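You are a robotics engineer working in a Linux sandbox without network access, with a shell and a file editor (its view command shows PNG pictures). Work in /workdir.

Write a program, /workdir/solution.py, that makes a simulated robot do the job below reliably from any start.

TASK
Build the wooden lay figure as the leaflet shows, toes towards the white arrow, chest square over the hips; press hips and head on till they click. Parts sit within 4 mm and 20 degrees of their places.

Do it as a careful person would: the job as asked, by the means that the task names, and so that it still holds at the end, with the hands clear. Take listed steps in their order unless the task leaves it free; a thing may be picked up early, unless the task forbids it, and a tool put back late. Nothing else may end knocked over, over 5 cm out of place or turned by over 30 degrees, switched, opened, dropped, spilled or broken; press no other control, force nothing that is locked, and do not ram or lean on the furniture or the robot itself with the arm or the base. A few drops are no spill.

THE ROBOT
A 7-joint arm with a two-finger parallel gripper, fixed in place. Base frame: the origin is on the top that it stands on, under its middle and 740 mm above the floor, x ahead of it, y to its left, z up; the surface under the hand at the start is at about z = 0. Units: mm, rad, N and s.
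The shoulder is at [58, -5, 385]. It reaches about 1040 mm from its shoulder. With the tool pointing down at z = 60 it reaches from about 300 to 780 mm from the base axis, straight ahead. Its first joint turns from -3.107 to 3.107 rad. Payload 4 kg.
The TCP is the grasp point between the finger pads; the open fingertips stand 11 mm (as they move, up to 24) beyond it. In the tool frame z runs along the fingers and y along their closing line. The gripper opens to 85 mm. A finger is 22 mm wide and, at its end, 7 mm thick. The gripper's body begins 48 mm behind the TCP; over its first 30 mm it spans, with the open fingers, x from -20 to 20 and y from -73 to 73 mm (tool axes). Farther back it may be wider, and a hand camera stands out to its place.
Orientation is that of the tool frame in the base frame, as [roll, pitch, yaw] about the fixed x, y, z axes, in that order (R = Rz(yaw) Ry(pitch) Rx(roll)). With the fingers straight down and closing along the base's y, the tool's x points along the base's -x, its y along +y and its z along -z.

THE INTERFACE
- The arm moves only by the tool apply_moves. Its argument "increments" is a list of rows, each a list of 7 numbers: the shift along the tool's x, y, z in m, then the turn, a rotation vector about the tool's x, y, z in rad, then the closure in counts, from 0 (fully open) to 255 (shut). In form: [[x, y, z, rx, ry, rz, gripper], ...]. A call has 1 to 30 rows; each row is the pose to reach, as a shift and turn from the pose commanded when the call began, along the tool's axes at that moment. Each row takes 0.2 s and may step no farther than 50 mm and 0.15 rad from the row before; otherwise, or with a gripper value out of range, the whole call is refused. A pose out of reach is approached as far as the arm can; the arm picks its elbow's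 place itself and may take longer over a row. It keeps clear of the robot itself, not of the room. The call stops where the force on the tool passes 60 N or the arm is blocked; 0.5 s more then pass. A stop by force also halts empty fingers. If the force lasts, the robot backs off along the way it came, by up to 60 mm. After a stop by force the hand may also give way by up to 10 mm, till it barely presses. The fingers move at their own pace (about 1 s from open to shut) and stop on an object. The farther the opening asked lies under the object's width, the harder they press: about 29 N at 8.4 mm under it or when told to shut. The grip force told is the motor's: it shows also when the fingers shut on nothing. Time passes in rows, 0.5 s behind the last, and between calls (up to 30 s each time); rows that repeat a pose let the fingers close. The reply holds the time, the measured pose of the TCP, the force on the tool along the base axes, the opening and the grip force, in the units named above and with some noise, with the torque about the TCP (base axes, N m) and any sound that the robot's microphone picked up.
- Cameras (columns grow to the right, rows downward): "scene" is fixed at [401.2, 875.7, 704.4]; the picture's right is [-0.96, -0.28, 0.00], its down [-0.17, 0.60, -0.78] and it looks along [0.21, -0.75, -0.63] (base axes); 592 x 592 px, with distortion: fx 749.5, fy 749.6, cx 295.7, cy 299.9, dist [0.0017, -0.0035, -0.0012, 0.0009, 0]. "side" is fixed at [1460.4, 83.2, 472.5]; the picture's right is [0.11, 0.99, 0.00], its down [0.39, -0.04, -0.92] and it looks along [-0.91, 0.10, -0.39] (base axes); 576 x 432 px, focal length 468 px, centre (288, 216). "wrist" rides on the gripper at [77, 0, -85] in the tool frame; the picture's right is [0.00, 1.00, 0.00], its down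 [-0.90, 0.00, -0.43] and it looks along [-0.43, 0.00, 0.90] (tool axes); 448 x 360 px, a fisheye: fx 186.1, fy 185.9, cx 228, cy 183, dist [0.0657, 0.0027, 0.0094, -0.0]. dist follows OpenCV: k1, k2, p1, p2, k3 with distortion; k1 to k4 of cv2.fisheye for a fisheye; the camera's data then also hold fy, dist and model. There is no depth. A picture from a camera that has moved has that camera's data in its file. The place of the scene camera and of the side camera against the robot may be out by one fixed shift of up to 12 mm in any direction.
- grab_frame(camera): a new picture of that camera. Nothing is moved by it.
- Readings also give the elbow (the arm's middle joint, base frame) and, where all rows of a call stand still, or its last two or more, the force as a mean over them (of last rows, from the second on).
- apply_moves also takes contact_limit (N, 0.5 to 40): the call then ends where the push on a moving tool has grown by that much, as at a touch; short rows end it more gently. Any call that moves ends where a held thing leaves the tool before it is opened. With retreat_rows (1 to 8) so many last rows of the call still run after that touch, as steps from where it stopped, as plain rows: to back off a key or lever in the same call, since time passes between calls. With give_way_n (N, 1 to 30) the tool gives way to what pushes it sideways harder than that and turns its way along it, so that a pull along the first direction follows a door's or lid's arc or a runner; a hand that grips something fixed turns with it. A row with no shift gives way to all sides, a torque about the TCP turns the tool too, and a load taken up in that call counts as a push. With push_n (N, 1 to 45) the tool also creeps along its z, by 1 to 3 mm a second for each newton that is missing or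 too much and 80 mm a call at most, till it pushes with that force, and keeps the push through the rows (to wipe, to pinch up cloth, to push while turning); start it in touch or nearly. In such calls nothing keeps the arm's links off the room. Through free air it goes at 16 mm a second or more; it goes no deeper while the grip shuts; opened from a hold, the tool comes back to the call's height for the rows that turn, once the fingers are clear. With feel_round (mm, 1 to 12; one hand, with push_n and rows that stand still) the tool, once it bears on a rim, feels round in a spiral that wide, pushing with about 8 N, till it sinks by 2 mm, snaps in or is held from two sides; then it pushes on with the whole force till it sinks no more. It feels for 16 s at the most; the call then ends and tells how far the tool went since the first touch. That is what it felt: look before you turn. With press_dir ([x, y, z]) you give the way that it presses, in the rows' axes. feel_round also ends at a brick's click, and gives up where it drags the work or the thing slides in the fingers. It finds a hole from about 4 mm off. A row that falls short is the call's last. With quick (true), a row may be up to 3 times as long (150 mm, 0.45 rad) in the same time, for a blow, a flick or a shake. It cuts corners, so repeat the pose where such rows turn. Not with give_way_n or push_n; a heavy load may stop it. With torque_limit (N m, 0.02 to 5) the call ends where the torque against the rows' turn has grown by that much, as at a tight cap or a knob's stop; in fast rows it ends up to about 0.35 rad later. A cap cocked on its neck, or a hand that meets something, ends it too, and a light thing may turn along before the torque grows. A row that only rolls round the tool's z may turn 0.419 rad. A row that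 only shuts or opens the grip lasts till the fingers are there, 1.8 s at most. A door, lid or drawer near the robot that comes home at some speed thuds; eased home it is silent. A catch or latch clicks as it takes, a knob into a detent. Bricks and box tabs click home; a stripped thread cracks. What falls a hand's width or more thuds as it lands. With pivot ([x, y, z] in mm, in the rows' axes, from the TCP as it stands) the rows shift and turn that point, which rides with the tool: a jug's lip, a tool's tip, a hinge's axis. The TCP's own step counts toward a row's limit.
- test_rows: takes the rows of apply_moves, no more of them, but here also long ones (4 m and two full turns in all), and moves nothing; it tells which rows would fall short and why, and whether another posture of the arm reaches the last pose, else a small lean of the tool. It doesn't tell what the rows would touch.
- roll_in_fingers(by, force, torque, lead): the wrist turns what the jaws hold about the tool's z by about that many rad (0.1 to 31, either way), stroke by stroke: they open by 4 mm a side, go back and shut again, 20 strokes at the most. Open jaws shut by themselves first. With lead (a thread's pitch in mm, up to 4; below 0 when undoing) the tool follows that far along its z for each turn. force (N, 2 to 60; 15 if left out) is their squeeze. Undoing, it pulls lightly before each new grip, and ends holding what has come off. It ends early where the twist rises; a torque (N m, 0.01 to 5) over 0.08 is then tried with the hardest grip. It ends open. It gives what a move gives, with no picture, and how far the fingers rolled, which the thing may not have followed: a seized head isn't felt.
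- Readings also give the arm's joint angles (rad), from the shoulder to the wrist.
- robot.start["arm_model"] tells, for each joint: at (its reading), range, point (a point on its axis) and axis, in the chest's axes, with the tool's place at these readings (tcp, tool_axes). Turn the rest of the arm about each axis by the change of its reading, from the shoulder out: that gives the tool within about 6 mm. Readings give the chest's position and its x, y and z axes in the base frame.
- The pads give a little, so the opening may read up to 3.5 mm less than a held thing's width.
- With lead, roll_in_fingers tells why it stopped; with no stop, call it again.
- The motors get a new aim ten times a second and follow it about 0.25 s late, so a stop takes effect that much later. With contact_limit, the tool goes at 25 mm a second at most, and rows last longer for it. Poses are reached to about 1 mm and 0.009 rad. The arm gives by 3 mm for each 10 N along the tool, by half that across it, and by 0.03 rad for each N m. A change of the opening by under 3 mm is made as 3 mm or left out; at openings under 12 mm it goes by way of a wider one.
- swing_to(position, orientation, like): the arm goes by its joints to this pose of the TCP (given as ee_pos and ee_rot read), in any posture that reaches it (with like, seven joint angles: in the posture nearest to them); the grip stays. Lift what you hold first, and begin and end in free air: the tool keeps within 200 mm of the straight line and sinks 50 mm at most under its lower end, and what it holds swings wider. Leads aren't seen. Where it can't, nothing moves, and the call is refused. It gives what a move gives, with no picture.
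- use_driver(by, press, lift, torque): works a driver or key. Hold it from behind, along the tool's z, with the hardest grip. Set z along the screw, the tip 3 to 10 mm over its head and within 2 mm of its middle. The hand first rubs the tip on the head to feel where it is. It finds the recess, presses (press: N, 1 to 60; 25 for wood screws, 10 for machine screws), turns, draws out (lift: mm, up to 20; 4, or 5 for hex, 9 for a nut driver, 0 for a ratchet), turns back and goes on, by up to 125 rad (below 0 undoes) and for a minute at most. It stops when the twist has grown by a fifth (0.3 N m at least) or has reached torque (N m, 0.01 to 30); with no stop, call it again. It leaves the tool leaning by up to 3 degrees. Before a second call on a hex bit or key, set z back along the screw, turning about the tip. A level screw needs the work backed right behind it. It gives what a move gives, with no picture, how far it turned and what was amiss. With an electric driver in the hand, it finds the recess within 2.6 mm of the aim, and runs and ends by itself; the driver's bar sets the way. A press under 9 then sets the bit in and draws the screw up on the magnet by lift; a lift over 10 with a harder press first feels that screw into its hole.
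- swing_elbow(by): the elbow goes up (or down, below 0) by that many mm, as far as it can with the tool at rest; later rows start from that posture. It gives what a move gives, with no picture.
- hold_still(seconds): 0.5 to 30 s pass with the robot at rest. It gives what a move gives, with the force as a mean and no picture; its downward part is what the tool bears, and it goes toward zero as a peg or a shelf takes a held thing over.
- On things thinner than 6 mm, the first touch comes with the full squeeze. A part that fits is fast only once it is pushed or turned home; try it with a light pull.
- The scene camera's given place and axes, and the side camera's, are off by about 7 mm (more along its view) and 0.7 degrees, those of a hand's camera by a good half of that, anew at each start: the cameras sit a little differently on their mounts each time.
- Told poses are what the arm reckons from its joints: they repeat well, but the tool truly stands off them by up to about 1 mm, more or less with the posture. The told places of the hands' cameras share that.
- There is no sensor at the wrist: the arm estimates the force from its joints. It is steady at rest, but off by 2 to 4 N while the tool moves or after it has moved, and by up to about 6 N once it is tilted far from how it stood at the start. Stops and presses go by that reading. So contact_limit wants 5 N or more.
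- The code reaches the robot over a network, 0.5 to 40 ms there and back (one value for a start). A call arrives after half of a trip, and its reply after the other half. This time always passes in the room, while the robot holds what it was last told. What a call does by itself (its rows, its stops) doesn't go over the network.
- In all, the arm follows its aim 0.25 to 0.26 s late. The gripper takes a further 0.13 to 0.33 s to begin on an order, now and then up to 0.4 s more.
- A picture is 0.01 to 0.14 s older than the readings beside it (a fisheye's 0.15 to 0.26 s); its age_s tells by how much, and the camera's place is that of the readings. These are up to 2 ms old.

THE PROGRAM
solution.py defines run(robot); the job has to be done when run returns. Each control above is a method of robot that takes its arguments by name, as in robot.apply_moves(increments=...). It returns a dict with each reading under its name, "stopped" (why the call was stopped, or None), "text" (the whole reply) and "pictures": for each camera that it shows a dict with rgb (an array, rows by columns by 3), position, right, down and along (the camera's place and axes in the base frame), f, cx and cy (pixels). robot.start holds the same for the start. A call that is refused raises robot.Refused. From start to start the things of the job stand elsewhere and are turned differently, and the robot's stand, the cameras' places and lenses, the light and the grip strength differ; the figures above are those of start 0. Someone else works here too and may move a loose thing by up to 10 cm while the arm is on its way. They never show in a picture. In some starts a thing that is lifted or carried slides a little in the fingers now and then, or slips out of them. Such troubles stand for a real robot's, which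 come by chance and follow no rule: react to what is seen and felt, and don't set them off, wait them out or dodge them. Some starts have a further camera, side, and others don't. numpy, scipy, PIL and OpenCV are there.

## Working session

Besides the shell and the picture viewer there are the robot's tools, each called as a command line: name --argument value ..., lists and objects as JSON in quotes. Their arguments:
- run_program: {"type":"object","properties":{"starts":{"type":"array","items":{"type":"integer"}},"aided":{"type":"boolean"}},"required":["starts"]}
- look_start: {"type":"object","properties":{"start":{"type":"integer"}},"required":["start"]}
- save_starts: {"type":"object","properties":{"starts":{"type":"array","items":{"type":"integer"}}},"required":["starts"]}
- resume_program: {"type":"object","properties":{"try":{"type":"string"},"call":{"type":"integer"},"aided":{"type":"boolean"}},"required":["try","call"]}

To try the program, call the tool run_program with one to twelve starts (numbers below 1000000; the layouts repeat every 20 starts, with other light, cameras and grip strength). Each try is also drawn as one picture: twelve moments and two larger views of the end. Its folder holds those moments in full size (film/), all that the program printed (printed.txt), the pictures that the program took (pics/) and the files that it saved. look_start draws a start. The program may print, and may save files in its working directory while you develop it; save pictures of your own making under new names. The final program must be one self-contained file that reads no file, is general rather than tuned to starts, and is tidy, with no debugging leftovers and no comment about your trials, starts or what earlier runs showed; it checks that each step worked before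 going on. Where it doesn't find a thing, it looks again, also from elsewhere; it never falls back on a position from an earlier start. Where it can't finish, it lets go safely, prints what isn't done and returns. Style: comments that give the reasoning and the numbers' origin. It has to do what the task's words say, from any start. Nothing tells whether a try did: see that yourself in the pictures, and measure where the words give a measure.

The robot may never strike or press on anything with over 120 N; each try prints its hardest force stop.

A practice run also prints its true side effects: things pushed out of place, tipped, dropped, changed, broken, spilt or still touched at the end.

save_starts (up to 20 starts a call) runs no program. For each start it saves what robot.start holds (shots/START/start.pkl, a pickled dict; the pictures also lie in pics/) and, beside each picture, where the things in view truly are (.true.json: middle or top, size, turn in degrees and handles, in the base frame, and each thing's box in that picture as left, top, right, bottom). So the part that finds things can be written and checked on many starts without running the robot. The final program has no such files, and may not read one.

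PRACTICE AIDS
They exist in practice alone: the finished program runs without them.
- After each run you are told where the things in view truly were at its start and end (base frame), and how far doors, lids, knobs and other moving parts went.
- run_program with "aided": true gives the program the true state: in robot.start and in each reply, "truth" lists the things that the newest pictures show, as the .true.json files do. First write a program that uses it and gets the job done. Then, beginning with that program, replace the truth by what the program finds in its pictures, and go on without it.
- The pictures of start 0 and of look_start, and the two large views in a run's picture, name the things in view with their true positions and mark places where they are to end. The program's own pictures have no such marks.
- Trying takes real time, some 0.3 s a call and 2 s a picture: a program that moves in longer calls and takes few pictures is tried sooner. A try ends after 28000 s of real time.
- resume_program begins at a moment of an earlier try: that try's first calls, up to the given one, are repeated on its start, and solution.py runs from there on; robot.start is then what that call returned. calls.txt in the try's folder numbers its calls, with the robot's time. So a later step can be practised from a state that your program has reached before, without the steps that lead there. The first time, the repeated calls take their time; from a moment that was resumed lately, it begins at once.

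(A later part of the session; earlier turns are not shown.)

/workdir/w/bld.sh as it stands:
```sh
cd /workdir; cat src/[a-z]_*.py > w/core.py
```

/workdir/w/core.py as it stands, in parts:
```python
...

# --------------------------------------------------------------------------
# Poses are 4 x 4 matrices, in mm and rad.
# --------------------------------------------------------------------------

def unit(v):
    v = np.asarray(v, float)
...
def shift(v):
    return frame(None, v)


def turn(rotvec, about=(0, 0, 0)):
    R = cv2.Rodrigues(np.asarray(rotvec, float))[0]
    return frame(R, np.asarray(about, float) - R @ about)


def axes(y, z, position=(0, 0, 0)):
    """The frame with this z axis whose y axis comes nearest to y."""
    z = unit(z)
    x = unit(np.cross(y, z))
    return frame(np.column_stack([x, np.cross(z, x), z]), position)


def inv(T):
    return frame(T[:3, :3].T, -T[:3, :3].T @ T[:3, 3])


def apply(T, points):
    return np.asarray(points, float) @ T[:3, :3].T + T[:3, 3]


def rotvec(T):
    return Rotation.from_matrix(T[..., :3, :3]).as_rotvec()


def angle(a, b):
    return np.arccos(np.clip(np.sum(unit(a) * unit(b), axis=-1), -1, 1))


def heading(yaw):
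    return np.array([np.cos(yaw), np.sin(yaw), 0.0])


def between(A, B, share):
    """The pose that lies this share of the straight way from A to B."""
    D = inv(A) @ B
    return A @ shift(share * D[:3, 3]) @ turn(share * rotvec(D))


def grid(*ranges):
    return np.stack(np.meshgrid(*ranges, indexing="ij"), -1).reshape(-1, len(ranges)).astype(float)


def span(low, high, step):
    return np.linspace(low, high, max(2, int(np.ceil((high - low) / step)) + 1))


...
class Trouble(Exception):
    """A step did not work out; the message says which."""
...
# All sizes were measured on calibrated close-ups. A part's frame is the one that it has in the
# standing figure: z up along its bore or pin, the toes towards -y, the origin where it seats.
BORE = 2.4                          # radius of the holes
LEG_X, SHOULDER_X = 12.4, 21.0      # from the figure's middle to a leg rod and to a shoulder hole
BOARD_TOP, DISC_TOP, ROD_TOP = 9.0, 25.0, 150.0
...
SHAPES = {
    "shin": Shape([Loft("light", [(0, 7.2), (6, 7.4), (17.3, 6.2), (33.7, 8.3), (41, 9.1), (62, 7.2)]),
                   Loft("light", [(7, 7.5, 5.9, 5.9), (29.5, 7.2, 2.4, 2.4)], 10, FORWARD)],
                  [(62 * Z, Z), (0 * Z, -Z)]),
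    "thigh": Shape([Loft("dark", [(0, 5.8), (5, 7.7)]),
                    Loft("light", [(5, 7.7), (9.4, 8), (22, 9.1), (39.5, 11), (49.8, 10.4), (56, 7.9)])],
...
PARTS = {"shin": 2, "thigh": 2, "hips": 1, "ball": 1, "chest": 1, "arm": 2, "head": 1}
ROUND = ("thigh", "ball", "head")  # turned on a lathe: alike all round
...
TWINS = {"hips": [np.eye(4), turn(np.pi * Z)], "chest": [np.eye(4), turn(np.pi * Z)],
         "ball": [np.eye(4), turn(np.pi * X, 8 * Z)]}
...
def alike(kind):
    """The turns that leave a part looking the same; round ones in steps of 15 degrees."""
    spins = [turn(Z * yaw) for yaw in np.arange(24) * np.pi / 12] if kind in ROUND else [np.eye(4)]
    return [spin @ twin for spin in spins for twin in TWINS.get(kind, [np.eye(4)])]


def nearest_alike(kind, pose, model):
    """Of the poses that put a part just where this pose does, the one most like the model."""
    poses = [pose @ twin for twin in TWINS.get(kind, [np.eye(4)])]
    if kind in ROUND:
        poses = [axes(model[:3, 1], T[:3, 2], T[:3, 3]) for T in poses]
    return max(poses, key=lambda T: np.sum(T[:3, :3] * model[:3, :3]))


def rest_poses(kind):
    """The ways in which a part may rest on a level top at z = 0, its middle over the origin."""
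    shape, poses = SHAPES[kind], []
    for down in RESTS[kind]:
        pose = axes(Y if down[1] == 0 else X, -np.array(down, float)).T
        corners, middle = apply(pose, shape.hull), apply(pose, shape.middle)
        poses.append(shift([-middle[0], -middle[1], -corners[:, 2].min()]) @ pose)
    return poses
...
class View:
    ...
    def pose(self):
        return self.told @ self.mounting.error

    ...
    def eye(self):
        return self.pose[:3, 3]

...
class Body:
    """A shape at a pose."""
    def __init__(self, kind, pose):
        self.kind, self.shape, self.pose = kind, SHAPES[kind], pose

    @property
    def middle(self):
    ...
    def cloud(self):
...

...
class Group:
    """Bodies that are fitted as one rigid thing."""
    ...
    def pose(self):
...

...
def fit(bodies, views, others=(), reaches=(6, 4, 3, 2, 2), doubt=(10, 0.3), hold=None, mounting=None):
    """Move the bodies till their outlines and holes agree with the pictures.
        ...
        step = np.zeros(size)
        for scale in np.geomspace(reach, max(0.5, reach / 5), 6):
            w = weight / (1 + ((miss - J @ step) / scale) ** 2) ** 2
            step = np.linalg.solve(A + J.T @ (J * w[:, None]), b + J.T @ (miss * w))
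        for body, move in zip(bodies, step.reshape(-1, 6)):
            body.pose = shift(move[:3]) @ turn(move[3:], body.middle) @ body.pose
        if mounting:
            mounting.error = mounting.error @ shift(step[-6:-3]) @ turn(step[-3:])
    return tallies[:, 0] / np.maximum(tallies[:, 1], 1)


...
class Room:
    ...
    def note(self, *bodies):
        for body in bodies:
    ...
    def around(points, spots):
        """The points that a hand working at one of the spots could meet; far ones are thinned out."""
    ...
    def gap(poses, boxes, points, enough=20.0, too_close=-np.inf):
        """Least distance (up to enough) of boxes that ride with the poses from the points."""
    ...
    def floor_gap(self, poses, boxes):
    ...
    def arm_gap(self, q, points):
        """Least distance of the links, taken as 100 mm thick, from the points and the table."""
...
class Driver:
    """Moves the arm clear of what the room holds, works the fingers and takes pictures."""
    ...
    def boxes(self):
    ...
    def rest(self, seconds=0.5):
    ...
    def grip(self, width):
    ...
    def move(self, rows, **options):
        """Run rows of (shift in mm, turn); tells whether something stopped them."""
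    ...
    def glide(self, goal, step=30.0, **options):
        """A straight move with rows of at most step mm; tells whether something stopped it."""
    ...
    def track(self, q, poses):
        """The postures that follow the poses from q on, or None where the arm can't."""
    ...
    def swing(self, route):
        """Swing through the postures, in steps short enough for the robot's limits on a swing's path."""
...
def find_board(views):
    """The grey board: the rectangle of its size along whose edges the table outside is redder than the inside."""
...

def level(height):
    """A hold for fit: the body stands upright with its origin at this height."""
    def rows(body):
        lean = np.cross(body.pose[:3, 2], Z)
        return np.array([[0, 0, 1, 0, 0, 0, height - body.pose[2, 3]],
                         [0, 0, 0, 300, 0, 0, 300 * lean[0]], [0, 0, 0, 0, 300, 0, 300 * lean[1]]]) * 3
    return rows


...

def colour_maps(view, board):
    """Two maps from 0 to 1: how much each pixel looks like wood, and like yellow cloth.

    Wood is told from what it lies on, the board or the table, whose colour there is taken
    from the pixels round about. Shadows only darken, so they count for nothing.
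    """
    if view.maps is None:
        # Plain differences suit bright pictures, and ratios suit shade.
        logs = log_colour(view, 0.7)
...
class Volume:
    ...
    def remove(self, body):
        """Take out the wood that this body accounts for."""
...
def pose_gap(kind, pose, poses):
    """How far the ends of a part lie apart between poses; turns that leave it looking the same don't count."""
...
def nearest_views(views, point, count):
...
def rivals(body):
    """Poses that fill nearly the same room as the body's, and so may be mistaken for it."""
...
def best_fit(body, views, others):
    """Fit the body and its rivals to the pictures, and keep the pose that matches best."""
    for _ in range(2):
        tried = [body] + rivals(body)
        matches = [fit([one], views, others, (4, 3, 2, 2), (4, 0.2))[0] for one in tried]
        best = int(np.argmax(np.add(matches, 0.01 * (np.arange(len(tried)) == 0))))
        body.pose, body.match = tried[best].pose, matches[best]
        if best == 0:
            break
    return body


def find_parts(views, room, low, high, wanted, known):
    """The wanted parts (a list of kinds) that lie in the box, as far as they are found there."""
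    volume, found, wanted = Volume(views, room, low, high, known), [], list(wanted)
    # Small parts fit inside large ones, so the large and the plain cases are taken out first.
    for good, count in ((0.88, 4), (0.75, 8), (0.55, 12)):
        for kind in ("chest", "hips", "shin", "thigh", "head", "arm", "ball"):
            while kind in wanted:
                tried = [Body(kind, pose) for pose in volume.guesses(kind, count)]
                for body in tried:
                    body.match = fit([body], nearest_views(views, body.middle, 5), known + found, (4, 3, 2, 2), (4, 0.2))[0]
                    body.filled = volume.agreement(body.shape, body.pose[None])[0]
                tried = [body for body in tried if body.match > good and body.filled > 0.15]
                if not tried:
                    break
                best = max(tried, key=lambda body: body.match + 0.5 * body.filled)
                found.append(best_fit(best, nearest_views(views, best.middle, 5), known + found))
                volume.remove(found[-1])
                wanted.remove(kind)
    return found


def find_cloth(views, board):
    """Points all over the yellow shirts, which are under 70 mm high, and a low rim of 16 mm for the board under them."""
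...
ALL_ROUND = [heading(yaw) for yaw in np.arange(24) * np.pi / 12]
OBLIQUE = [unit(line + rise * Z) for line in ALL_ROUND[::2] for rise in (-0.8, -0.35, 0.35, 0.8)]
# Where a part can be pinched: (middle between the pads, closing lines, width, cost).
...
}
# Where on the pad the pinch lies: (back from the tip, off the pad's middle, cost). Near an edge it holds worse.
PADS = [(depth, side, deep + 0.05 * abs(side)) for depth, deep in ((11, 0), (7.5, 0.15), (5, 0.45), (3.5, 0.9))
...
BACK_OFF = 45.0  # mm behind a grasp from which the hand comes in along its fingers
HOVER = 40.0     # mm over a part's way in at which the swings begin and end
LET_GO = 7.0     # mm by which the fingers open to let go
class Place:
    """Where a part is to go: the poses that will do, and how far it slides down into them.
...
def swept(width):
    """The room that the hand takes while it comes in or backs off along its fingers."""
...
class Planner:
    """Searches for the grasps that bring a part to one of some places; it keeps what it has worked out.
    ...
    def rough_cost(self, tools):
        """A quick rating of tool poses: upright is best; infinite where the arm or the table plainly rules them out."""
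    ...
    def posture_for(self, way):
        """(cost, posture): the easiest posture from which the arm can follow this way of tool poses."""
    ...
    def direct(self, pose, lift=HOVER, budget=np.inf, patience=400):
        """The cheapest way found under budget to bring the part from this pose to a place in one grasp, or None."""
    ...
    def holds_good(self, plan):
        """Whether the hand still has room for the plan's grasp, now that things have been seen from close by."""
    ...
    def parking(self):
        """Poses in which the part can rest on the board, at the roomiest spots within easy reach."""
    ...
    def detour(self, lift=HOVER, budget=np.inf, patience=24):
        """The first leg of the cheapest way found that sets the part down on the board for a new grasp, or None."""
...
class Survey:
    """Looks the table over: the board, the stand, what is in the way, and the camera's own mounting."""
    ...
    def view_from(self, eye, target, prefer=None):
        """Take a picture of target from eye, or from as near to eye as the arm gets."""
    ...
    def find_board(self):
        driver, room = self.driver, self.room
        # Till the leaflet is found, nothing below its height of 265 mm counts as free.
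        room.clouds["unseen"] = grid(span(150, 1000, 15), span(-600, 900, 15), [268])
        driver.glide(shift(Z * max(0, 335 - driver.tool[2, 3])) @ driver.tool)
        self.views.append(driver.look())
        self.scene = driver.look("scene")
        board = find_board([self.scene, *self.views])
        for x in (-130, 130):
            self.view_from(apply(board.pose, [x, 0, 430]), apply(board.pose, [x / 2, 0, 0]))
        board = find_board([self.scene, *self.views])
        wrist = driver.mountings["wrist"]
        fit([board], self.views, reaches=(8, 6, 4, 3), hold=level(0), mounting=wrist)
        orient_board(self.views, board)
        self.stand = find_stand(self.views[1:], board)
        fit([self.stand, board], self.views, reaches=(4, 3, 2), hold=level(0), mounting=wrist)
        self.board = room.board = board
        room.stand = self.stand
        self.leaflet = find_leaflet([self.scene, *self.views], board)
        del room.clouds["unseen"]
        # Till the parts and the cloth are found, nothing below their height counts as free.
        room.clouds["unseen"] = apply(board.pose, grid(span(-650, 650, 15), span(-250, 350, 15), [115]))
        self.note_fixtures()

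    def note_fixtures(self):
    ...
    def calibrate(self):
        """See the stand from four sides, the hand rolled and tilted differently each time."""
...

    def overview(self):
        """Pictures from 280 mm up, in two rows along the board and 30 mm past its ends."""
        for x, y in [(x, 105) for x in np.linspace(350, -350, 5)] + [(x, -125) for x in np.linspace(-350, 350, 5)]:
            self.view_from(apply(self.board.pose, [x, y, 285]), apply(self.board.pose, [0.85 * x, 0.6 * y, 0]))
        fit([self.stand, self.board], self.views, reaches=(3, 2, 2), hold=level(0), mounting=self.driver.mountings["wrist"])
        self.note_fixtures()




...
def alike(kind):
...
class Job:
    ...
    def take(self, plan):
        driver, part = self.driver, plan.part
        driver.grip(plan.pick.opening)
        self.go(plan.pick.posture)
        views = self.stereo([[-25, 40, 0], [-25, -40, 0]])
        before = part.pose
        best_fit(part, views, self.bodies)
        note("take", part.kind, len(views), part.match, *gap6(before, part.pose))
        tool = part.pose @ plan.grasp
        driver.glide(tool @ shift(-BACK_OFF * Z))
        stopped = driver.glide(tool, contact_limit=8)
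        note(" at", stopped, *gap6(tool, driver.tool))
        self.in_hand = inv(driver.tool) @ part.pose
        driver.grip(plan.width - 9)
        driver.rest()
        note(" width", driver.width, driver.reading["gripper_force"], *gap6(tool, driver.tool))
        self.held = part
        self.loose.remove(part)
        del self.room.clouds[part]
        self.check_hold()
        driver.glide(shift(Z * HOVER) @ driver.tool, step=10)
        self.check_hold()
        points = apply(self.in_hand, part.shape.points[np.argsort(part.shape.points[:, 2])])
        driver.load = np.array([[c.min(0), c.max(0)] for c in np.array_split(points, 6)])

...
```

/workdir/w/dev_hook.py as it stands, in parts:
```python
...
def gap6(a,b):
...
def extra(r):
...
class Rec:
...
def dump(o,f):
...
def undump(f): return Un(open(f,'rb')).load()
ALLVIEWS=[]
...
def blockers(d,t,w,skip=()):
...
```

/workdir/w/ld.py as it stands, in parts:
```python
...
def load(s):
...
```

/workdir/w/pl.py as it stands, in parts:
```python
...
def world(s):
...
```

```bash
cd /workdir/w; cat > t1.py <<'E'
from pl import *
exec(open('dev_hook.py').read().split('def blockers')[1].join(['def blockers','']))
for s,k in ((22,'head'),):
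  d,parts,stand=world(s); S=stand.pose
  b=[b for b in parts if b.kind==k and abs(b.pose[2,2])<.5][0]
  if k=='head':
    b.pose=axes(Z,b.pose[:3,2],b.pose[:3,3])
    for p in parts:
      if p is not b: del d.room.clouds[p]
  pl=Planner(d,b,[Place([S@shift([LEG_X,0,25])],125,4)])
  r=pl.rough_cost(b.pose@pl.grasps[:,0]); print(np.isfinite(r).sum())
  near=d.room.around(pl.points,[b.middle])
  G=[(d.room.gap(b.pose@pl.grasps[i,10],swept(36),near),i) for i in np.flatnonzero(np.isfinite(r))]
  for g,i in sorted(G)[::-1][:12]:
    t=b.pose@pl.grasps[i,10]
    print(i,r[i].round(2),t[:3,2],t[:3,0].round(1),blockers(d,t,pl.widths[i]+8),pl.posture_for([t@shift(-45*Z),t,shift(40*Z)@t])[0])
  print(b.middle, apply(d.room.board.pose,[[220,50,100],[280,50,100]]))
E
python t1.py
```

```text
89
3511 1.28 [-0.28  0.75 -0.6 ] [0.  0.6 0.8] head:4.0 floor:-5.1 0.011745993142131
3512 1.29 [-0.27  0.83 -0.49] [0.1 0.5 0.8] head:4.0 floor:-5.5 0.00029634547281365064
2182 1.38 [-0.03  0.41 -0.91] [-1.   0.2  0.1] holder:4.3 head:3.9 floor:-1.8 0.002132113643368554
3362 1.38 [-0.03  0.41 -0.91] [ 1.  -0.2 -0.1] holder:-6.5 head:3.9 floor:-1.8 0.002196513019547933
549 1.12 [ 0.13  0.27 -0.95] [-1.  -0.1 -0.2] holder:-4.4 head:4.2 floor:1.4 0.018926086168621993
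2181 1.19 [ 0.1   0.38 -0.92] [-1.   0.3  0. ] holder:-5.8 head:3.9 floor:-0.5 0.001250308601672574
3370 1.76 [ 0.82  0.02 -0.57] [ 0.5 -0.5  0.7] holder:-10.0 head:4.1 floor:-6.9 inf
1107 1.12 [ 0.13  0.27 -0.95] [1.  0.1 0.2] holder:-10.2 head:4.2 floor:1.4 0.019208440617086882
2420 0.72 [ 0.24  0.22 -0.95] [-0.8 -0.5 -0.3] holder:-10.2 head:3.9 floor:4.5 0.06437987855489918
3363 1.19 [ 0.1   0.38 -0.92] [ 1.  -0.3 -0. ] holder:-10.4 head:3.9 floor:-0.5 0.0012379036854665206
1156 0.69 [ 0.13  0.35 -0.93] [0.6 0.7 0.3] holder:-10.6 head:1.8 floor:2.6 0.0011138797492997216
2174 1.76 [ 0.82  0.02 -0.57] [-0.5  0.5 -0.7] holder:-11.0 head:4.1 floor:-6.9 inf
[503.05 678.99  21.53] [[435.47 589.86  99.71]
 [435.54 649.86  99.64]]
```

```bash
cd /workdir/src; python - <<'E'
s=open('j_plan.py').read()
i=s.index('OBLIQUE ='); j=s.index('# Where on the pad')
s=s[:i]+'''

def level_pinches(kind):
    """The pinches with a level closing line that a lying part offers: its two outermost points face each other."""
    hull, lying = SHAPES[kind].hull, rest_poses(kind)[0]
    for closing in np.array(ALL_ROUND) @ lying[:3, :3]:
        a, b = hull[np.argmax(hull @ closing)], hull[np.argmin(hull @ closing)]
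        if angle(a - b, closing) < 0.3:  # well inside the friction cone of rubber on wood
            yield (a + b) / 2, [closing], (a - b) @ closing, 0.6


# Where a part can be pinched: (middle between the pads, closing lines, width, cost).
PINCHES = {
    "shin": [(41 * Z, ALL_ROUND, 18.2, 0), (31 * Z, [Z, -Z], 62.0, 0.6)],
    "thigh": [(41 * Z, ALL_ROUND, 22.0, 0), (28 * Z, [Z, -Z], 56.0, 0.6)],
    "hips": [(9 * Z, [X, -X], 52.2, 0), (9 * Z, [Y, -Y], 31.4, 0),
             ([14, 0, 14], [Z, -Z], 28.0, 0.6), ([-14, 0, 14], [Z, -Z], 28.0, 0.6)],
    "ball": [(8 * Z, ALL_ROUND, 26.0, 0), (8 * Z, [Z, -Z], 16.0, 0.3)],
    "chest": [(40 * Z, [Y, -Y], 34.6, 0), (40 * Z, [X, -X], 56.8, 0.5), (25 * Z, [Z, -Z], 50.0, 0.6)],
    "arm": [([8.5, 0, 4], [X, -X], 28.0, 0), ([5, 0, 5.7], [Y, -Y], 11.4, 0),
            ([17.3, 0, -52], [X, -X], 12.4, 0.3), ([17.3, 0, -30], [X, -X], 12.8, 0.3)],
    "head": [(27 * Z, ALL_ROUND, 28.2, 0), *level_pinches("head")],
}
'''+s[j:]
open('j_plan.py','w').write(s)
E
cd ../w; sh bld.sh; python -c "
from core import *
for p in PINCHES['head'][1:13]: print(p[0].round(1),p[1][0].round(2),round(p[2],1))"; python pl.py 22 30 1| grep head
```

```text
[-0.   0.8 21.5] [ 0.   -0.24  0.97] 44.1
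[-0.6  0.6 21.5] [ 0.26 -0.23  0.94] 43.8
[ 1.8 -0.7 20. ] [ 0.5  -0.21  0.84] 41.9
[ 0.   0.  26.7] [ 1. -0.  0.] 28.2
[-1.8 -0.7 20. ] [ 0.5   0.21 -0.84] 41.9
[ 0.6  0.6 21.5] [ 0.26  0.23 -0.94] 43.8
[-0.   0.8 21.5] [ 0.    0.24 -0.97] 44.1
[-0.6  0.6 21.5] [-0.26  0.23 -0.94] 43.8
[ 1.8 -0.7 20. ] [-0.5   0.21 -0.84] 41.9
[ 0.   0.  26.7] [-1.  0. -0.] 28.2
[-1.8 -0.7 20. ] [-0.5  -0.21  0.84] 41.9
[ 0.6  0.6 21.5] [-0.26 -0.23  0.94] 43.8
   head 0.3s NONE  detour 4.8s c2.9(2.0 0.2) L45,45 d0 o56-44 [0.  1.  0.2]  then c0.7(0.2 0.5) L8,67 d0 o40-28
   head 0.0s NONE  detour 3.4s c3.8(2.7 0.6) L30,26 d0 o40-28 [0.  1.  0.2]  then c0.6(0.3 0.3) L23,52 d0 o40-28
   head 0.0s NONE  detour 13.4s c2.7(1.3 0.7) L25,29 d0 o40-28 [0.  1.  0.2]  then c0.7(0.2 0.5) L8,67 d0 o40-28
```

```bash
cd /workdir/src; python - <<'E'
s=open('e_view.py').read()
s=s.replace('''        self.kind, self.shape, self.pose = kind, SHAPES[kind], pose
''','''        self.kind, self.shape, self.pose = kind, SHAPES[kind], pose
        self.seen = 0  # how many points of its outline the last fit's pictures showed
''')
s=s.replace('''    return tallies[:, 0] / np.maximum(tallies[:, 1], 1)
''','''    for body, tally in zip(bodies, tallies):
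        body.seen = tally[1]
    return tallies[:, 0] / np.maximum(tallies[:, 1], 1)
''')
open('e_view.py','w').write(s)
s=open('h_find.py').read()
s=s.replace('''def level(height):
    """A hold for fit: the body stands upright with its origin at this height."""
    def rows(body):
        lean = np.cross(body.pose[:3, 2], Z)
        return np.array([[0, 0, 1, 0, 0, 0, height - body.pose[2, 3]],
                         [0, 0, 0, 300, 0, 0, 300 * lean[0]], [0, 0, 0, 0, 300, 0, 300 * lean[1]]]) * 3
    return rows
''','''def upright(body, slack=0.001):
    """A hold for fit: the body leans by about slack rad at most."""
    return np.column_stack([np.eye(6)[3:5], np.cross(body.pose[:3, 2], Z)[:2]]) / slack


def standing(body):
    """A hold for fit: the body is upright, and its origin lies on the table to a third of a mm."""
    return np.vstack([upright(body), 3 * np.append(np.eye(6)[2], -body.pose[2, 3])])
''')
open('h_find.py','w').write(s)
s=open('k_survey.py').read()
s=s.replace('level(0)','standing')
i=s.index('    def overview')
s=s[:i]+'''    def around(self, spot):
        """Pictures of a spot and 150 mm round it, from four sides."""
        views = [self.view_from(spot * [1, 1, 0] + 90 * heading(k * np.pi / 2) + 250 * Z, spot) for k in range(4)]
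        return [view for view in views if view]

    def overview(self, length=350, back=105, front=-125):
        """Pictures from 285 mm up, in two rows along the board, by default to 30 mm past its ends."""
        spots = [(x, y) for y, way in ((back, -1), (front, 1)) for x in way * span(-length, length, 175)]
        views = [self.view_from(apply(self.board.pose, [x, y, 285]), apply(self.board.pose, [0.85 * x, 0.6 * y, 0]))
                 for x, y in spots]
        return [view for view in views if view]

    def first_look(self):
        """Find all that stands on the table but the parts; gives the pictures in which to look for those."""
        self.find_board()
        far = len(self.views)
        self.calibrate()
        self.overview()
        fit([self.stand, self.board], self.views, reaches=(3, 2, 2), hold=standing, mounting=self.driver.mountings["wrist"])
        self.note_fixtures()
        self.room.clouds["cloth"] = find_cloth(self.views[far:], self.board)
        del self.room.clouds["unseen"]
        return self.views[far:]


'''
open('k_survey.py','w').write(s)
s=open('i_parts.py').read()
s=s.replace('''def colour_maps(view, board):''','''# --------------------------------------------------------------------------
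# Finding the parts: carve out where the pictures agree on wood, try shapes in it, fit their outlines
# --------------------------------------------------------------------------

def colour_maps(view, board):''')
s=s.replace('''def find_parts(views, room, low, high, wanted, known):
    """The wanted parts (a list of kinds) that lie in the box, as far as they are found there."""''','''def find_parts(views, room, low, high, wanted, known, passes=3):
    """The wanted parts (a list of kinds) that are found in the box; each further pass takes a poorer match."""''')
s=s.replace("(0.55, 12)):","(0.55, 12))[:passes]:")
s=s.replace('''    for _ in range(2):
        tried = [body] + rivals(body)''','''    before = body.pose
    for _ in range(2):
        tried = [body] + rivals(body)''')
s=s.replace('''        if best == 0:
            break
    return body
''','''        if best == 0:
            break
    body.pose = nearest_alike(body.kind, body.pose, before)
    return body


def tidy(part):
    """Give a round part the frame that rest_poses would: the ball's z axis up, and a lying one's y axis up."""
    if part.kind == "ball" and part.pose[2, 2] < 0:
        part.pose = part.pose @ TWINS["ball"][1]
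    if part.kind in ROUND and abs(part.pose[2, 2]) < 0.99:
        part.pose = axes(Z, part.pose[:3, 2], part.pose[:3, 3])
    return part
''')
s=s.replace("found.append(best_fit(best, nearest_views(views, best.middle, 5), known + found))","found.append(tidy(best_fit(best, nearest_views(views, best.middle, 5), known + found)))")
open('i_parts.py','w').write(s)
E
cat > l_figure.py <<'E'
# --------------------------------------------------------------------------
# The figure
# --------------------------------------------------------------------------

class Seat(Place):
    """A place in the figure, given in the frame of the part whose rod or hole makes it.

    twist is how far a part may be turned in it: by as much as moves the far side of what it
    carries by 2 mm, half of what the task allows.
    """

    def __init__(self, figure, kind, carrier, local, depth, drop, twist=np.pi):
        self.figure, self.kind, self.carrier, self.local = figure, kind, carrier, local
        self.depth, self.drop, self.twist = depth, drop, twist
        self.part, self.to_press, self.mended = None, kind in ("hips", "head"), 0

    @property
    def pose(self):
        """Upright and right under the rod's tip or the hole's mouth, for the carrier may lean a little."""
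        rise = Z * (self.depth + mouth(self.kind)[2])
        entry = self.figure.body(self.carrier).pose @ self.local @ shift(rise)
        return shift(-rise) @ axes(entry[:3, 1], Z, entry[:3, 3])

    @property
    def poses(self):
        return self.pose @ np.array(alike(self.kind))

    def miss(self):
        """How far the part lies aside and too high (mm), and how far it is turned (rad)."""
        off = inv(self.pose) @ nearest_alike(self.kind, self.part.pose, self.pose)
        return np.linalg.norm(off[:2, 3]), off[2, 3], abs(rotvec(off)[2])

    def sits_well(self):
        _, high, twist = self.miss()
        return (high < 2.5 or self.to_press) and twist < self.twist


def mouth(kind):
    """The point of a part that goes in first: the tip of an arm's pin, or the lower end of a bore."""
    return -22 * Z if kind == "arm" else 0 * Z


class Figure:
    """The stand, and the seats in the order of the leaflet with what sits in them."""

    def __init__(self, stand):
        self.stand = stand
        legs = [X * x for x in (-LEG_X, LEG_X)]
        # Heights add up the parts' lengths; a depth is what then is left of the rod (or the pin's length).
        self.seats = [Seat(self, *row) for row in (
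            *[("shin", "stand", shift(leg + DISC_TOP * Z), 125, 4, 0.18) for leg in legs],
            *[("thigh", "stand", shift(leg + 87 * Z), 63, 4) for leg in legs],
            ("hips", "stand", shift(143 * Z), 7, 0),
            ("ball", "hips", shift(28 * Z), 74, 8),
            ("chest", "hips", shift(44 * Z), 58, 4, 0.06),
            *[("arm", "chest", turn(Z * yaw) @ shift([SHOULDER_X, 0, 50]), 22, 12, 0.13) for yaw in (0, np.pi)],
            ("head", "hips", shift(94 * Z), 8, 0))]

    @property
    def bodies(self):
        return [self.stand] + [seat.part for seat in self.seats if seat.part]

    def body(self, kind):
        return next(body for body in self.bodies if body.kind == kind)

    def follow(self, views, others):
        """Fit the figure as a whole to the pictures, since the stand is loose; tells whether it was found."""
        group = Group(self.bodies)
        before = group.pose
        for reaches, doubt in (((4, 3, 2, 2), (1.5, 0.01)), ((12, 8, 5, 3, 2, 2), (8, 0.1))):
            match = fit([group], views, others, reaches, doubt, upright)[0]
            note(" follow", len(views), match, group.seen, *gap6(before, group.pose))
            if match > 0.65 or group.seen < 60:
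                return True
            group.pose = before
        return False

    def refine(self, part, views, others):
        """Fit one seated part by itself: it has 0.6 mm of play on its rod, and may have turned on it."""
        before = part.pose
        match = fit([part], views, others, (4, 3, 2, 2), (0.7, 0.1), lambda body: upright(body, 0.01))[0]
        if match < 0.65 or part.seen < 80:
            part.pose = before
        part.pose = nearest_alike(part.kind, part.pose, before)
        note("  refine", part.kind, match, part.seen, *gap6(before, part.pose))

    def look_for(self, seat, views, others):
        """The part as it sits on a seat's rod, maybe turned or hung up on the way, or None."""
        def tried(high, twist):
            part = Body(seat.kind, seat.pose @ shift(Z * high) @ turn(Z * twist))
            part.match = fit([part], views, others, (5, 3, 2, 2), (2, 0.1), lambda body: upright(body, 0.02))[0]
            return part

        best = tried(0, 0)
        if best.match < 0.85:
            twists = [0] if seat.twist == np.pi else [0, -0.5, 0.5, -1.1, 1.1]
            best = max([best] + [tried(*way) for way in grid(np.arange(0, seat.depth, 6.0), twists)],
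                       key=lambda part: part.match * min(part.seen, 100))
        note(" seated", seat.kind, len(views), best.match, best.seen, *gap6(seat.pose, nearest_alike(seat.kind, best.pose, seat.pose)))
        return best if best.match > 0.6 else None


E
cat > m_job.py <<'E'
# --------------------------------------------------------------------------
# The job
# --------------------------------------------------------------------------

class Job:
    """Keeps a picture of where every part is, and does whatever that picture says is next."""

    def __init__(self, robot):
        self.driver = Driver(robot)
        self.room, self.survey = self.driver.room, Survey(self.driver)
        self.figure, self.loose, self.missing = None, [], []
        self.held = self.in_hand = None
        self.stand_lost, self.reviewed, self.unrest = False, False, 0.0

    def begin(self):
        views = self.survey.first_look()
        self.figure = Figure(self.survey.stand)
        self.missing = [Body(kind, self.figure.stand.pose) for kind, count in PARTS.items() for _ in range(count)]
        self.find(views, (-440, -225), (440, 230))

    def next_step(self):
        """Do one step; tells whether there was one to do."""
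        if self.stand_lost:
            self.find_stand()
        elif self.held:
            self.put_down()
        elif self.missing:
            self.search()
        else:
            for seat in self.figure.seats:
                if seat.part and not seat.sits_well() and seat.mended < 3:
                    return self.mend(seat) or True
                if seat.part and seat.to_press:
                    return self.press(seat) or True
            for seat in self.figure.seats:
                if not seat.part:
                    return self.bring(seat.kind) or True
            return False
        return True

    # ---- Seeing ----

    @property
    def bodies(self):
        return self.loose + self.figure.bodies + [self.survey.holder, self.survey.leaflet]

    def look(self):
        view = self.driver.look()
        if self.held:
            view.carried = [Body(self.held.kind, view.tool @ self.in_hand)]
        return view

    def stereo(self, offsets):
        """Pictures from these shifts of the tool, as far as there is room for them, and from where it is."""
        driver, views = self.driver, []
        home, points = driver.aim @ driver.drift, self.room.points()
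        for offset in offsets:
            for rise in (0, 25, 50):
                goal = shift(Z * rise) @ home @ shift(offset)
                way = [between(a, goal, share) for a in (driver.tool, home) for share in (0.3, 0.65, 1)]
                postures = driver.track(driver.joints, way[:3])
                if (postures is not None and self.room.arm_gap(postures, points) > 8
                        and min(self.room.floor_gap(way, driver.boxes()), self.room.gap(way, driver.boxes(), points)) > 5):
                    driver.glide(goal)
                    views.append(self.look())
                    break
        driver.glide(home)
        return views + [self.look()]

    def lose(self, part):
        note("LOST", part.kind)
        self.room.clouds.pop(part, None)
        self.loose = [other for other in self.loose if other is not part]
        self.missing.append(part)

    def roll_call(self, views):
        """Check the loose parts that the pictures show from near by; those that have gone are missing."""
        for part in self.loose[:]:
            near = [view for view in views if np.linalg.norm(view.eye - part.middle) < 330]
            probe = Body(part.kind, part.pose)
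            match = fit([probe], near, [body for body in self.bodies if body is not part], (3, 2, 2), (1.5, 0.05))[0]
            if probe.seen > 20 and match < 0.75: note("  roll", part.kind, len(near), match, probe.seen)
            if probe.seen > 20 and match < 0.4:
                self.lose(part)

    def follow_figure(self, views):
        self.stand_lost = not self.figure.follow(views, self.bodies)
        self.room.note(*self.figure.bodies)
        if self.stand_lost:
            raise Trouble("the stand is not where it was")

    def find(self, views, low, high, passes=3):
        wanted = [part.kind for part in self.missing]
        for part in find_parts(views, self.room, low, high, wanted, self.bodies, passes):
            note("found", part.kind, part.match, part.middle, part.pose[2, :3])
            self.missing.remove(next(lost for lost in self.missing if lost.kind == part.kind))
            self.loose.append(part)
            self.room.note(part)

    def search(self):
        """Look for the missing parts: round where one was last seen, then over the board, then over the whole table."""
        spot = self.missing[0].middle * [1, 1, 0]
        local = apply(inv(self.room.board.pose), spot)[:2]
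        for take_views, low, high, passes in ((lambda: self.survey.around(spot), local - 150, local + 150, 2),
                                              (self.survey.overview, (-440, -235), (440, 230), 2),
                                              (lambda: self.survey.overview(525, 200, -200), (-640, -260), (640, 400), 3)):
            views = take_views()
            self.roll_call(views)
            self.find(views, low, high, passes)
            if not self.missing:
                return
        raise Trouble(f"the {self.missing[0].kind} is nowhere to be seen")

    def find_stand(self):
        views = self.survey.around(self.figure.stand.pose[:3, 3])
        if not self.figure.follow(views, self.bodies):
            Group(self.figure.bodies).pose = find_stand(views, self.room.board).pose
        self.follow_figure(views)

    # ---- Choosing ----

    def planner(self, part, places):
        return Planner(self.driver, part, places, self.unrest)

    def cover(self, part):
        """The loose parts that lie on top of this one."""
        own = part.cloud()
        below = cKDTree(own[:, :2])

        def covers(points):
            distance, nearest = below.query(points[:, :2], distance_upper_bound=2.0)
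            over = np.isfinite(distance)
            return over.sum() > 5 and points[over, 2].mean() > own[nearest[over], 2].mean() + 3
        return [other for other in self.loose if other is not part and covers(other.cloud())]

    def choose(self, kind):
        """The next move towards filling a seat of this kind."""
        seats = [seat for seat in self.figure.seats if seat.kind == kind]
        vacant = [seat for seat in seats if not seat.part]
        parts = [part for part in self.loose if part.kind == kind]
        # A lying part suits fewer seats than a standing one, so it has the first choice.
        for group in ([part for part in parts if part.pose[2, 2] < 0.7], [part for part in parts if part.pose[2, 2] >= 0.7]):
            planners = [self.planner(part, vacant) for part in group if not self.cover(part)]
            best = cheapest(planner.direct(planner.part.pose) for planner in planners)
            # A second grasp costs about as much as one tight spot does.
            if not best or best.cost > 1.5:
                best = cheapest(planner.detour(budget=best.cost - 1 if best else np.inf) for planner in planners) or best
            if best:
                return best
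        # A lying arm can be hung from one side only; so the arm that hangs there moves to the other shoulder.
        if kind == "arm":
            for seat in seats:
                plan = seat.part and self.planner(seat.part, vacant).direct(seat.part.pose, seat.depth + HOVER)
                if plan:
                    return plan
        # Failing all that, the part, or what covers or crowds it, is moved to a roomier spot.
        for part in sorted(self.loose, key=lambda other: min(np.linalg.norm(other.middle - part.middle) for part in parts)):
            if not self.cover(part):
                spots = self.planner(part, vacant).parking()
                plan = len(spots) and self.planner(part, [Place(spots)]).direct(part.pose)
                if plan:
                    self.unrest += 0.3
                    return plan
        raise Trouble(f"there is no way to take the {kind}")

    # ---- Handling ----

    def go(self, posture):
        route = self.driver.route(posture)
        if route is None:
            raise Trouble("there is no clear way for the arm")
        self.driver.swing(route)

    def bring(self, kind):
        plan = self.choose(kind)
        note("PLAN", plan.part.kind, type(plan.put.place).__name__, desc(plan))
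        self.approach(plan)
        self.take(plan)
        self.deliver(plan.put)

    def approach(self, plan):
        """Come to BACK_OFF behind the grasp, and see from there just where the part is."""
        driver, part = self.driver, plan.part
        driver.grip(plan.pick.opening)
        views, before = [], part.pose
        if part in self.loose:
            # Someone may have moved things, so the hand looks before it goes down among them.
            back = part.pose @ plan.pick.grasp @ shift(-BACK_OFF * Z)
            above = driver.track(plan.pick.posture, [shift(Z * height) @ back for height in (40, 80)])
            route = above is not None and driver.route(above[-1])
            if route:
                driver.swing(route)
                views.append(self.look())
                self.roll_call(views)
        if self.missing:
            raise Trouble("something has been moved")
        self.go(plan.pick.posture)
        views = self.stereo([[-25, 40, 0], [-25, -40, 0]])
        if part in self.loose:
            best_fit(part, views, [body for body in self.bodies if body is not part])
            note("take", part.kind, len(views), part.match, *gap6(before, part.pose))
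            self.room.note(part)
            if part.match < 0.6:
                self.lose(part)
            self.roll_call(views)
        else:
            self.follow_figure(views)
            self.figure.refine(part, views, self.bodies)
        if (self.missing or pose_gap(part.kind, before, part.pose) > 8
                or not self.planner(part, [plan.put.place]).holds_good(plan)):
            tidy(part)
            raise Trouble(f"the {part.kind} does not lie as was thought")

    def take(self, plan):
        """Grasp the part and lift it."""
        driver, part, pick = self.driver, plan.part, plan.pick
        tool = part.pose @ pick.grasp
        back = tool @ shift(-BACK_OFF * Z)
        driver.glide(back)
        stopped = driver.glide(tool, contact_limit=8)
        note(" at", stopped and driver.reading["stopped"], *gap6(tool, driver.tool))
        self.in_hand = inv(driver.tool) @ part.pose
        arrived = np.linalg.norm(driver.tool[:3, 3] - tool[:3, 3]) < 3
        if arrived:
            driver.grip(pick.width - SQUEEZE)
            driver.rest()
        note(" width", driver.width, pick.width, driver.reading["gripper_force"], *gap6(tool, driver.tool))
        if not arrived or abs(driver.width - pick.width) > 4:
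            driver.grip(pick.opening)
            driver.glide(back)
            raise Trouble(f"the fingers did not get hold of the {part.kind}")
        self.held, self.grip_width = part, driver.width
        self.loose = [other for other in self.loose if other is not part]
        del self.room.clouds[part]
        for seat in self.figure.seats:
            if seat.part is part:
                seat.part = None
        if plan.lift:
            driver.glide(shift(Z * plan.lift) @ driver.aim @ driver.drift, step=10)
            self.check_hold(self.look())

    def check_hold(self, view):
        """See how the part sits in the fingers now; gives how far it has slid."""
        driver, part, seen = self.driver, self.held, view.carried[0]
        part.pose = seen.pose
        if driver.width < self.grip_width - 5 and driver.reading["gripper_force"] < 5:
            self.held, driver.load = None, driver.load[:0]
            self.lose(part)
            raise Trouble(f"the {part.kind} slipped out of the fingers")
        match = fit([seen], [view], (), (3, 2, 2), (1.0, 0.03))[0]
        if match < 0.75:
            seen.pose = part.pose
            match = fit([seen], [view], (), (10, 7, 5, 3, 2, 2), (3.0, 0.1))[0]
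        now = nearest_alike(part.kind, inv(view.tool) @ seen.pose, self.in_hand)
        slid = pose_gap(part.kind, self.in_hand, now)
        note(" hold", match, seen.seen, apply(now, mouth(part.kind)) - apply(self.in_hand, mouth(part.kind)),
             np.degrees(rotvec(now @ inv(self.in_hand))), driver.width)
        self.in_hand = now
        seen.pose = part.pose = view.tool @ now
        points = apply(now, part.shape.points[np.argsort(part.shape.points[:, 2])])
        driver.load = np.array([[piece.min(0), piece.max(0)] for piece in np.array_split(points, 6)])
        return slid

    def put_down(self):
        """Find a place for the held part as it now sits in the fingers: its seat if that can be, else the board."""
        kind = next(seat.kind for seat in self.figure.seats if not seat.part)
        vacant = [seat for seat in self.figure.seats if seat.kind == kind == self.held.kind and not seat.part]
        self.check_hold(self.look())
        grasp = inv(self.in_hand)
        put = vacant and self.planner(self.held, vacant).put(grasp, self.grip_width)
        if not put:
            spots = self.planner(self.held, self.figure.seats[:1]).parking()
            put = self.planner(self.held, [Place(spots, drop=12)]).put(grasp, self.grip_width)
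        if not put:
            raise Trouble(f"there is no place for the {self.held.kind}")
        self.deliver(put)

    def deliver(self, put):
        driver, place = self.driver, put.place
        self.go(put.posture)
        if not isinstance(place, Seat):
            view = self.look()
            self.check_hold(view)
            self.roll_call([view])
            part, part.pose = self.held, place.poses[put.index]
            stopped = driver.glide(shift(Z * put.drop) @ part.pose @ inv(self.in_hand), contact_limit=5)
            note(" parked", stopped, *gap6(part.pose @ inv(self.in_hand), driver.tool))
            self.let_go()
            self.loose.append(part)
            self.room.note(part)
            return
        views = self.stereo([[0, 35, 0], [0, -35, 0]])
        self.check_hold(views[-1])
        self.follow_figure(views)
        if place.carrier != "stand":
            self.figure.refine(self.figure.body(place.carrier), views, self.bodies)
        self.insert(put)

    def insert(self, put):
        driver, seat = self.driver, put.place
        tool = seat.poses[put.index] @ inv(self.in_hand)
        driver.glide(shift(Z * (seat.depth + 3)) @ tool, step=15)
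        note(" entry", *gap6(shift(Z * (seat.depth + 3)) @ tool, driver.tool), driver.reading["force"])
        self.look()
        stopped = driver.glide(shift(Z * (seat.depth - 4)) @ tool, step=1.0, contact_limit=5)
        note(" in", stopped and driver.reading["stopped"], driver.tool[:3, 3] - tool[:3, 3], driver.reading["force"], extra(driver.reading))
        if stopped and driver.tool[2, 3] - tool[2, 3] > seat.depth - 2:
            down = driver.tool[:3, :3].T @ -Z
            driver.move(np.zeros((3, 6)), push_n=8, feel_round=3, press_dir=down.tolist())
            note(" feel", driver.tool[:3, 3] - tool[:3, 3], extra(driver.reading))
            tool[:2, 3] = driver.tool[:2, 3]
        self.lower(seat, tool, put.drop)

    def lower(self, seat, tool, drop):
        driver = self.driver
        if driver.tool[2, 3] > tool[2, 3] + drop + 1.5:
            stopped = driver.glide(shift(Z * (drop + 0.5)) @ tool, step=5, contact_limit=10)
            note(" down", stopped and driver.reading["stopped"], driver.tool[:3, 3] - tool[:3, 3], driver.reading["force"], extra(driver.reading))
        if seat.to_press:
            down = driver.tool[:3, :3].T @ -Z
            for force in (10, 20, 30, 45):
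                driver.move(np.zeros((6, 6)), push_n=force, press_dir=down.tolist())
                note(" press", force, driver.tool[:3, 3] - tool[:3, 3], driver.reading["force"], extra(driver.reading))
                if "click" in driver.reading["text"]:
                    seat.to_press = False
                    break
            driver.glide(shift(Z * 1) @ tool)
        part = self.held
        self.let_go()
        part.pose = seat.pose
        self.room.note(part)
        views = self.stereo([[-25, 40, 0], [-25, -40, 0]])
        del self.room.clouds[part]
        self.figure.follow(views, self.bodies + [part])
        seat.part = self.figure.look_for(seat, views, self.bodies)
        self.room.note(*self.figure.bodies)
        if not seat.part:
            self.lose(part)
            raise Trouble(f"the {part.kind} did not stay in its place")

    def let_go(self):
        driver = self.driver
        driver.grip(self.grip_width + LET_GO)
        self.held, driver.load = None, driver.load[:0]
        driver.glide(driver.aim @ driver.drift @ shift(-BACK_OFF * Z), step=10)

    def mend(self, seat):
        """Take a seated part again, turn it right and push it down."""
        seat.mended += 1
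        note("MEND", seat.kind, np.array(seat.miss()))
        part = seat.part
        plan = self.planner(part, [Place([nearest_alike(seat.kind, seat.pose, part.pose)])]).direct(part.pose, 0)
        if plan:
            note("PLAN", desc(plan))
            self.approach(plan)
            self.take(plan)
            tool = nearest_alike(seat.kind, seat.pose, part.pose) @ inv(self.in_hand)
            self.driver.glide(shift(Z * (self.driver.tool[2, 3] - tool[2, 3])) @ tool)
            self.lower(seat, tool, 0)

    def press(self, seat):
        note("PRESS", seat.kind)
        seat.to_press = False


def cheapest(plans):
    return min((plan for plan in plans if plan), key=lambda plan: plan.cost, default=None)
E
sed -i 's/^LET_GO = 7.0 .*/&\nSQUEEZE = 9.0    # mm under a part'"'"'s width at which they press their hardest/' j_plan.py
cd ../w; cat >> dev_hook.py <<'E'
def desc(p):
    if not p: return 'NONE'
    g=p.put.place.poses[p.put.index]
    return 'c%.1f(%.1f %.1f) L%d,%d d%d o%.0f-%.0f'%(p.cost,p.pick.cost,p.put.cost,np.degrees(angle((p.part.pose@p.pick.grasp)[:3,2],-Z)),np.degrees(angle((g@p.pick.grasp)[:3,2],-Z)),p.put.drop,p.pick.opening,p.pick.width)
E
cat > exp1.py <<'E'
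RESUME=None
def run(robot):
    t=time.time()
    if RESUME:
        robot=Rec(robot,RESUME[1]); job=undump('/workdir/runs/%s/ck%d.pkl'%RESUME); job.driver.reading=robot.start
    else:
        robot=Rec(robot); job=Job(robot)
    try:
        if not RESUME: job.begin()
        fails=0
        for i in range(40):
            job.survey.views=[]; dump(job,'ck%d.pkl'%robot.n)
            try:
                if not job.next_step(): break
            except Trouble as e:
                note('TROUBLE',e); fails+=1; job.unrest+=.1
                if fails>5: break
    except Exception: traceback.print_exc()
    finally:
        dump(dict(job=job,log=robot.log,views=ALLVIEWS),'log.pkl'); print(round(time.time()-t),round(robot.t))
E
cat > mk.sh <<'E'
cd /workdir; sh w/bld.sh; cat w/core.py w/dev_hook.py w/${1:-exp1}.py > solution.py; python -m py_compile solution.py
E
sh mk.sh; df -h /workdir | tail -1; du -sh ../runs
```

```text
/dev/vda        252G  1.8G   80G   3% /
294M	../runs
```

run_program --starts '[39,30]' --aided true

```text
start 39: the program ran to its end; ended at 315 s after 229 calls; force stops 0; side effects: none; picture: runs/009_start39/film.png
truly, at the start (base frame, mm): figure shin middle [753.0, 72.0, 40.0], turned 57.0 degrees; figure thigh middle [698.0, -60.0, 37.0], turned 28.0 degrees; figure shin middle [566.0, -73.0, 40.0], turned -68.0 degrees; figure thigh middle [604.0, 293.0, 28.0], turned 104.0 degrees; figure waist ball middle [739.0, -37.0, 17.0], turned 124.0 degrees; figure chest middle [689.0, 126.0, 34.0], turned -150.0 degrees; figure arm middle [476.0, 374.0, 15.0], turned 15.0 degrees; figure arm middle [543.0, 370.0, 6.0], turned -142.0 degrees; figure hips middle [735.0, -195.0, 14.0], turned -130.0 degrees;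 figure head middle [391.0, 368.0, 21.0], turned 41.0 degrees; figure stand middle [562.0, 96.0, 80.0], turned 135.0 degrees; lay figure board middle [576.0, 110.0, 55.0], turned 135.0 degrees; lay figure leaflet middle [382.0, -139.0, 133.0], turned 142.0 degrees
truly, at the end (base frame, mm): figure shin middle [579.0, 94.0, 56.0], turned 136.0 degrees; figure thigh middle [572.0, 87.0, 115.0], turned 179.0 degrees; figure shin middle [561.0, 112.0, 56.0], turned 134.0 degrees; figure thigh middle [604.0, 293.0, 28.0], turned 104.0 degrees; figure waist ball middle [739.0, -37.0, 17.0], turned 124.0 degrees; figure chest middle [689.0, 126.0, 34.0], turned -150.0 degrees; figure arm middle [476.0, 374.0, 15.0], turned 15.0 degrees; figure arm middle [543.0, 370.0, 6.0], turned -142.0 degrees; figure hips middle [735.0, -195.0, 14.0], turned -130.0 degrees; figure head middle [391.0, 368.0, 21.0], turned 41.0 degrees; figure stand middle [562.0, 96.0, 80.0], turned 135.0 degrees; lay figure board middle [576.0, 110.0, 55.0], turned 135.0 degrees; lay figure leaflet middle [382.0, -139.0, 133.0], turned 142.0 degrees
Traceback (most recent call last):
  File "solution.py", line 2134, in run
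    if not job.next_step(): break
           ~~~~~~~~~~~~~^^
  File "solution.py", line 1739, in next_step
    return self.bring(seat.kind) or True
           ~~~~~~~~~~^^^^^^^^^^^
  File "solution.py", line 1881, in bring
    self.deliver(plan.put)
    ~~~~~~~~~~~~^^^^^^^^^^
  File "solution.py", line 1999, in deliver
    self.insert(put)
    ~~~~~~~~~~~^^^^^
  File "solution.py", line 2014, in insert
    self.lower(seat, tool, put.drop)
    ~~~~~~~~~~^^^^^^^^^^^^^^^^^^^^^^
  File "solution.py", line 2036, in lower
    self.figure.follow(views, self.bodies + [part])
    ~~~~~~~~~~~~~~~~~~^^^^^^^^^^^^^^^^^^^^^^^^^^^^^
  File "solution.py", line 1671, in follow
    match = fit([group], views, others, reaches, doubt, upright)[0]
            ~~~^^^^^^^^^^^^^^^^^^^^^^^^^^^^^^^^^^^^^^^^^^^^^^^^^
  File "solution.py", line 653, in fit
    back = np.concatenate([apply(first[i], body.shape.middle) - body.middle, rotvec(first[i] @ inv(body.pose))])
                                                                             ~~~~~~^^^^^^^^^^^^^^^^^^^^^^^^^^^
  File "solution.py", line 56, in rotvec
    return Rotation.from_matrix(T[..., :3, :3]).as_rotvec()
           ~~~~~~~~~~~~~~~~~~~~^^^^^^^^^^^^^^^^
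  File "scipy/spatial/transform/_rotation.pyx", line 1143, in scipy.spatial.transform._rotation.Rotation.from_matrix
ValueError: Non-positive determinant (left-handed or null coordinate frame) in rotation matrix 0: [[-2.69e+63  4.46e+64 -4.56e+64]
 [ 2.78e+64 -4.61e+65  4.72e+65]
 [ 1.73e+63 -2.88e+64  2.95e+64]].
284 261

start 30: the program ran to its end; ended at 181 s after 130 calls; force stops 0; side effects: figure shin0 is still touched; picture: runs/009_start30/film.png
truly, at the start (base frame, mm): figure shin middle [661.0, 198.0, 9.0], turned -178.0 degrees; figure thigh middle [532.0, 176.0, 37.0], turned -12.0 degrees; figure shin middle [493.0, 507.0, 40.0], turned 121.0 degrees; figure thigh middle [632.0, 515.0, 28.0], turned -31.0 degrees; figure waist ball middle [582.0, 66.0, 17.0], turned -133.0 degrees; figure chest middle [566.0, 315.0, 34.0], turned -111.0 degrees; figure arm middle [381.0, 578.0, 15.0], turned 102.0 degrees; figure arm middle [465.0, 716.0, 6.0], turned -85.0 degrees; figure hips middle [386.0, 200.0, 19.0], turned 144.0 degrees; figure head middle [501.0, 665.0, 21.0], turned -161.0 degrees; figure stand middle [465.0, 370.0, 80.0], turned 90.0 degrees; lay figure board middle [485.0, 370.0, 55.0], turned 90.0 degrees; lay figure leaflet middle [168.0, 370.0, 133.0], turned 78.0 degrees
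truly, at the end (base frame, mm): figure shin middle [822.0, 227.0, 118.0], turned 154.0 degrees; figure thigh middle [532.0, 176.0, 37.0], turned -12.0 degrees; figure shin middle [493.0, 507.0, 40.0], turned 121.0 degrees; figure thigh middle [632.0, 515.0, 28.0], turned -31.0 degrees; figure waist ball middle [582.0, 66.0, 17.0], turned -133.0 degrees; figure chest middle [566.0, 315.0, 34.0], turned -111.0 degrees; figure arm middle [381.0, 578.0, 15.0], turned 102.0 degrees; figure arm middle [465.0, 716.0, 6.0], turned -85.0 degrees; figure hips middle [386.0, 200.0, 19.0], turned 144.0 degrees; figure head middle [501.0, 665.0, 21.0], turned -161.0 degrees; lay figure board middle [485.0, 370.0, 55.0], turned 90.0 degrees; figure stand middle [465.0, 370.0, 80.0], turned 90.0 degrees
159 134
```

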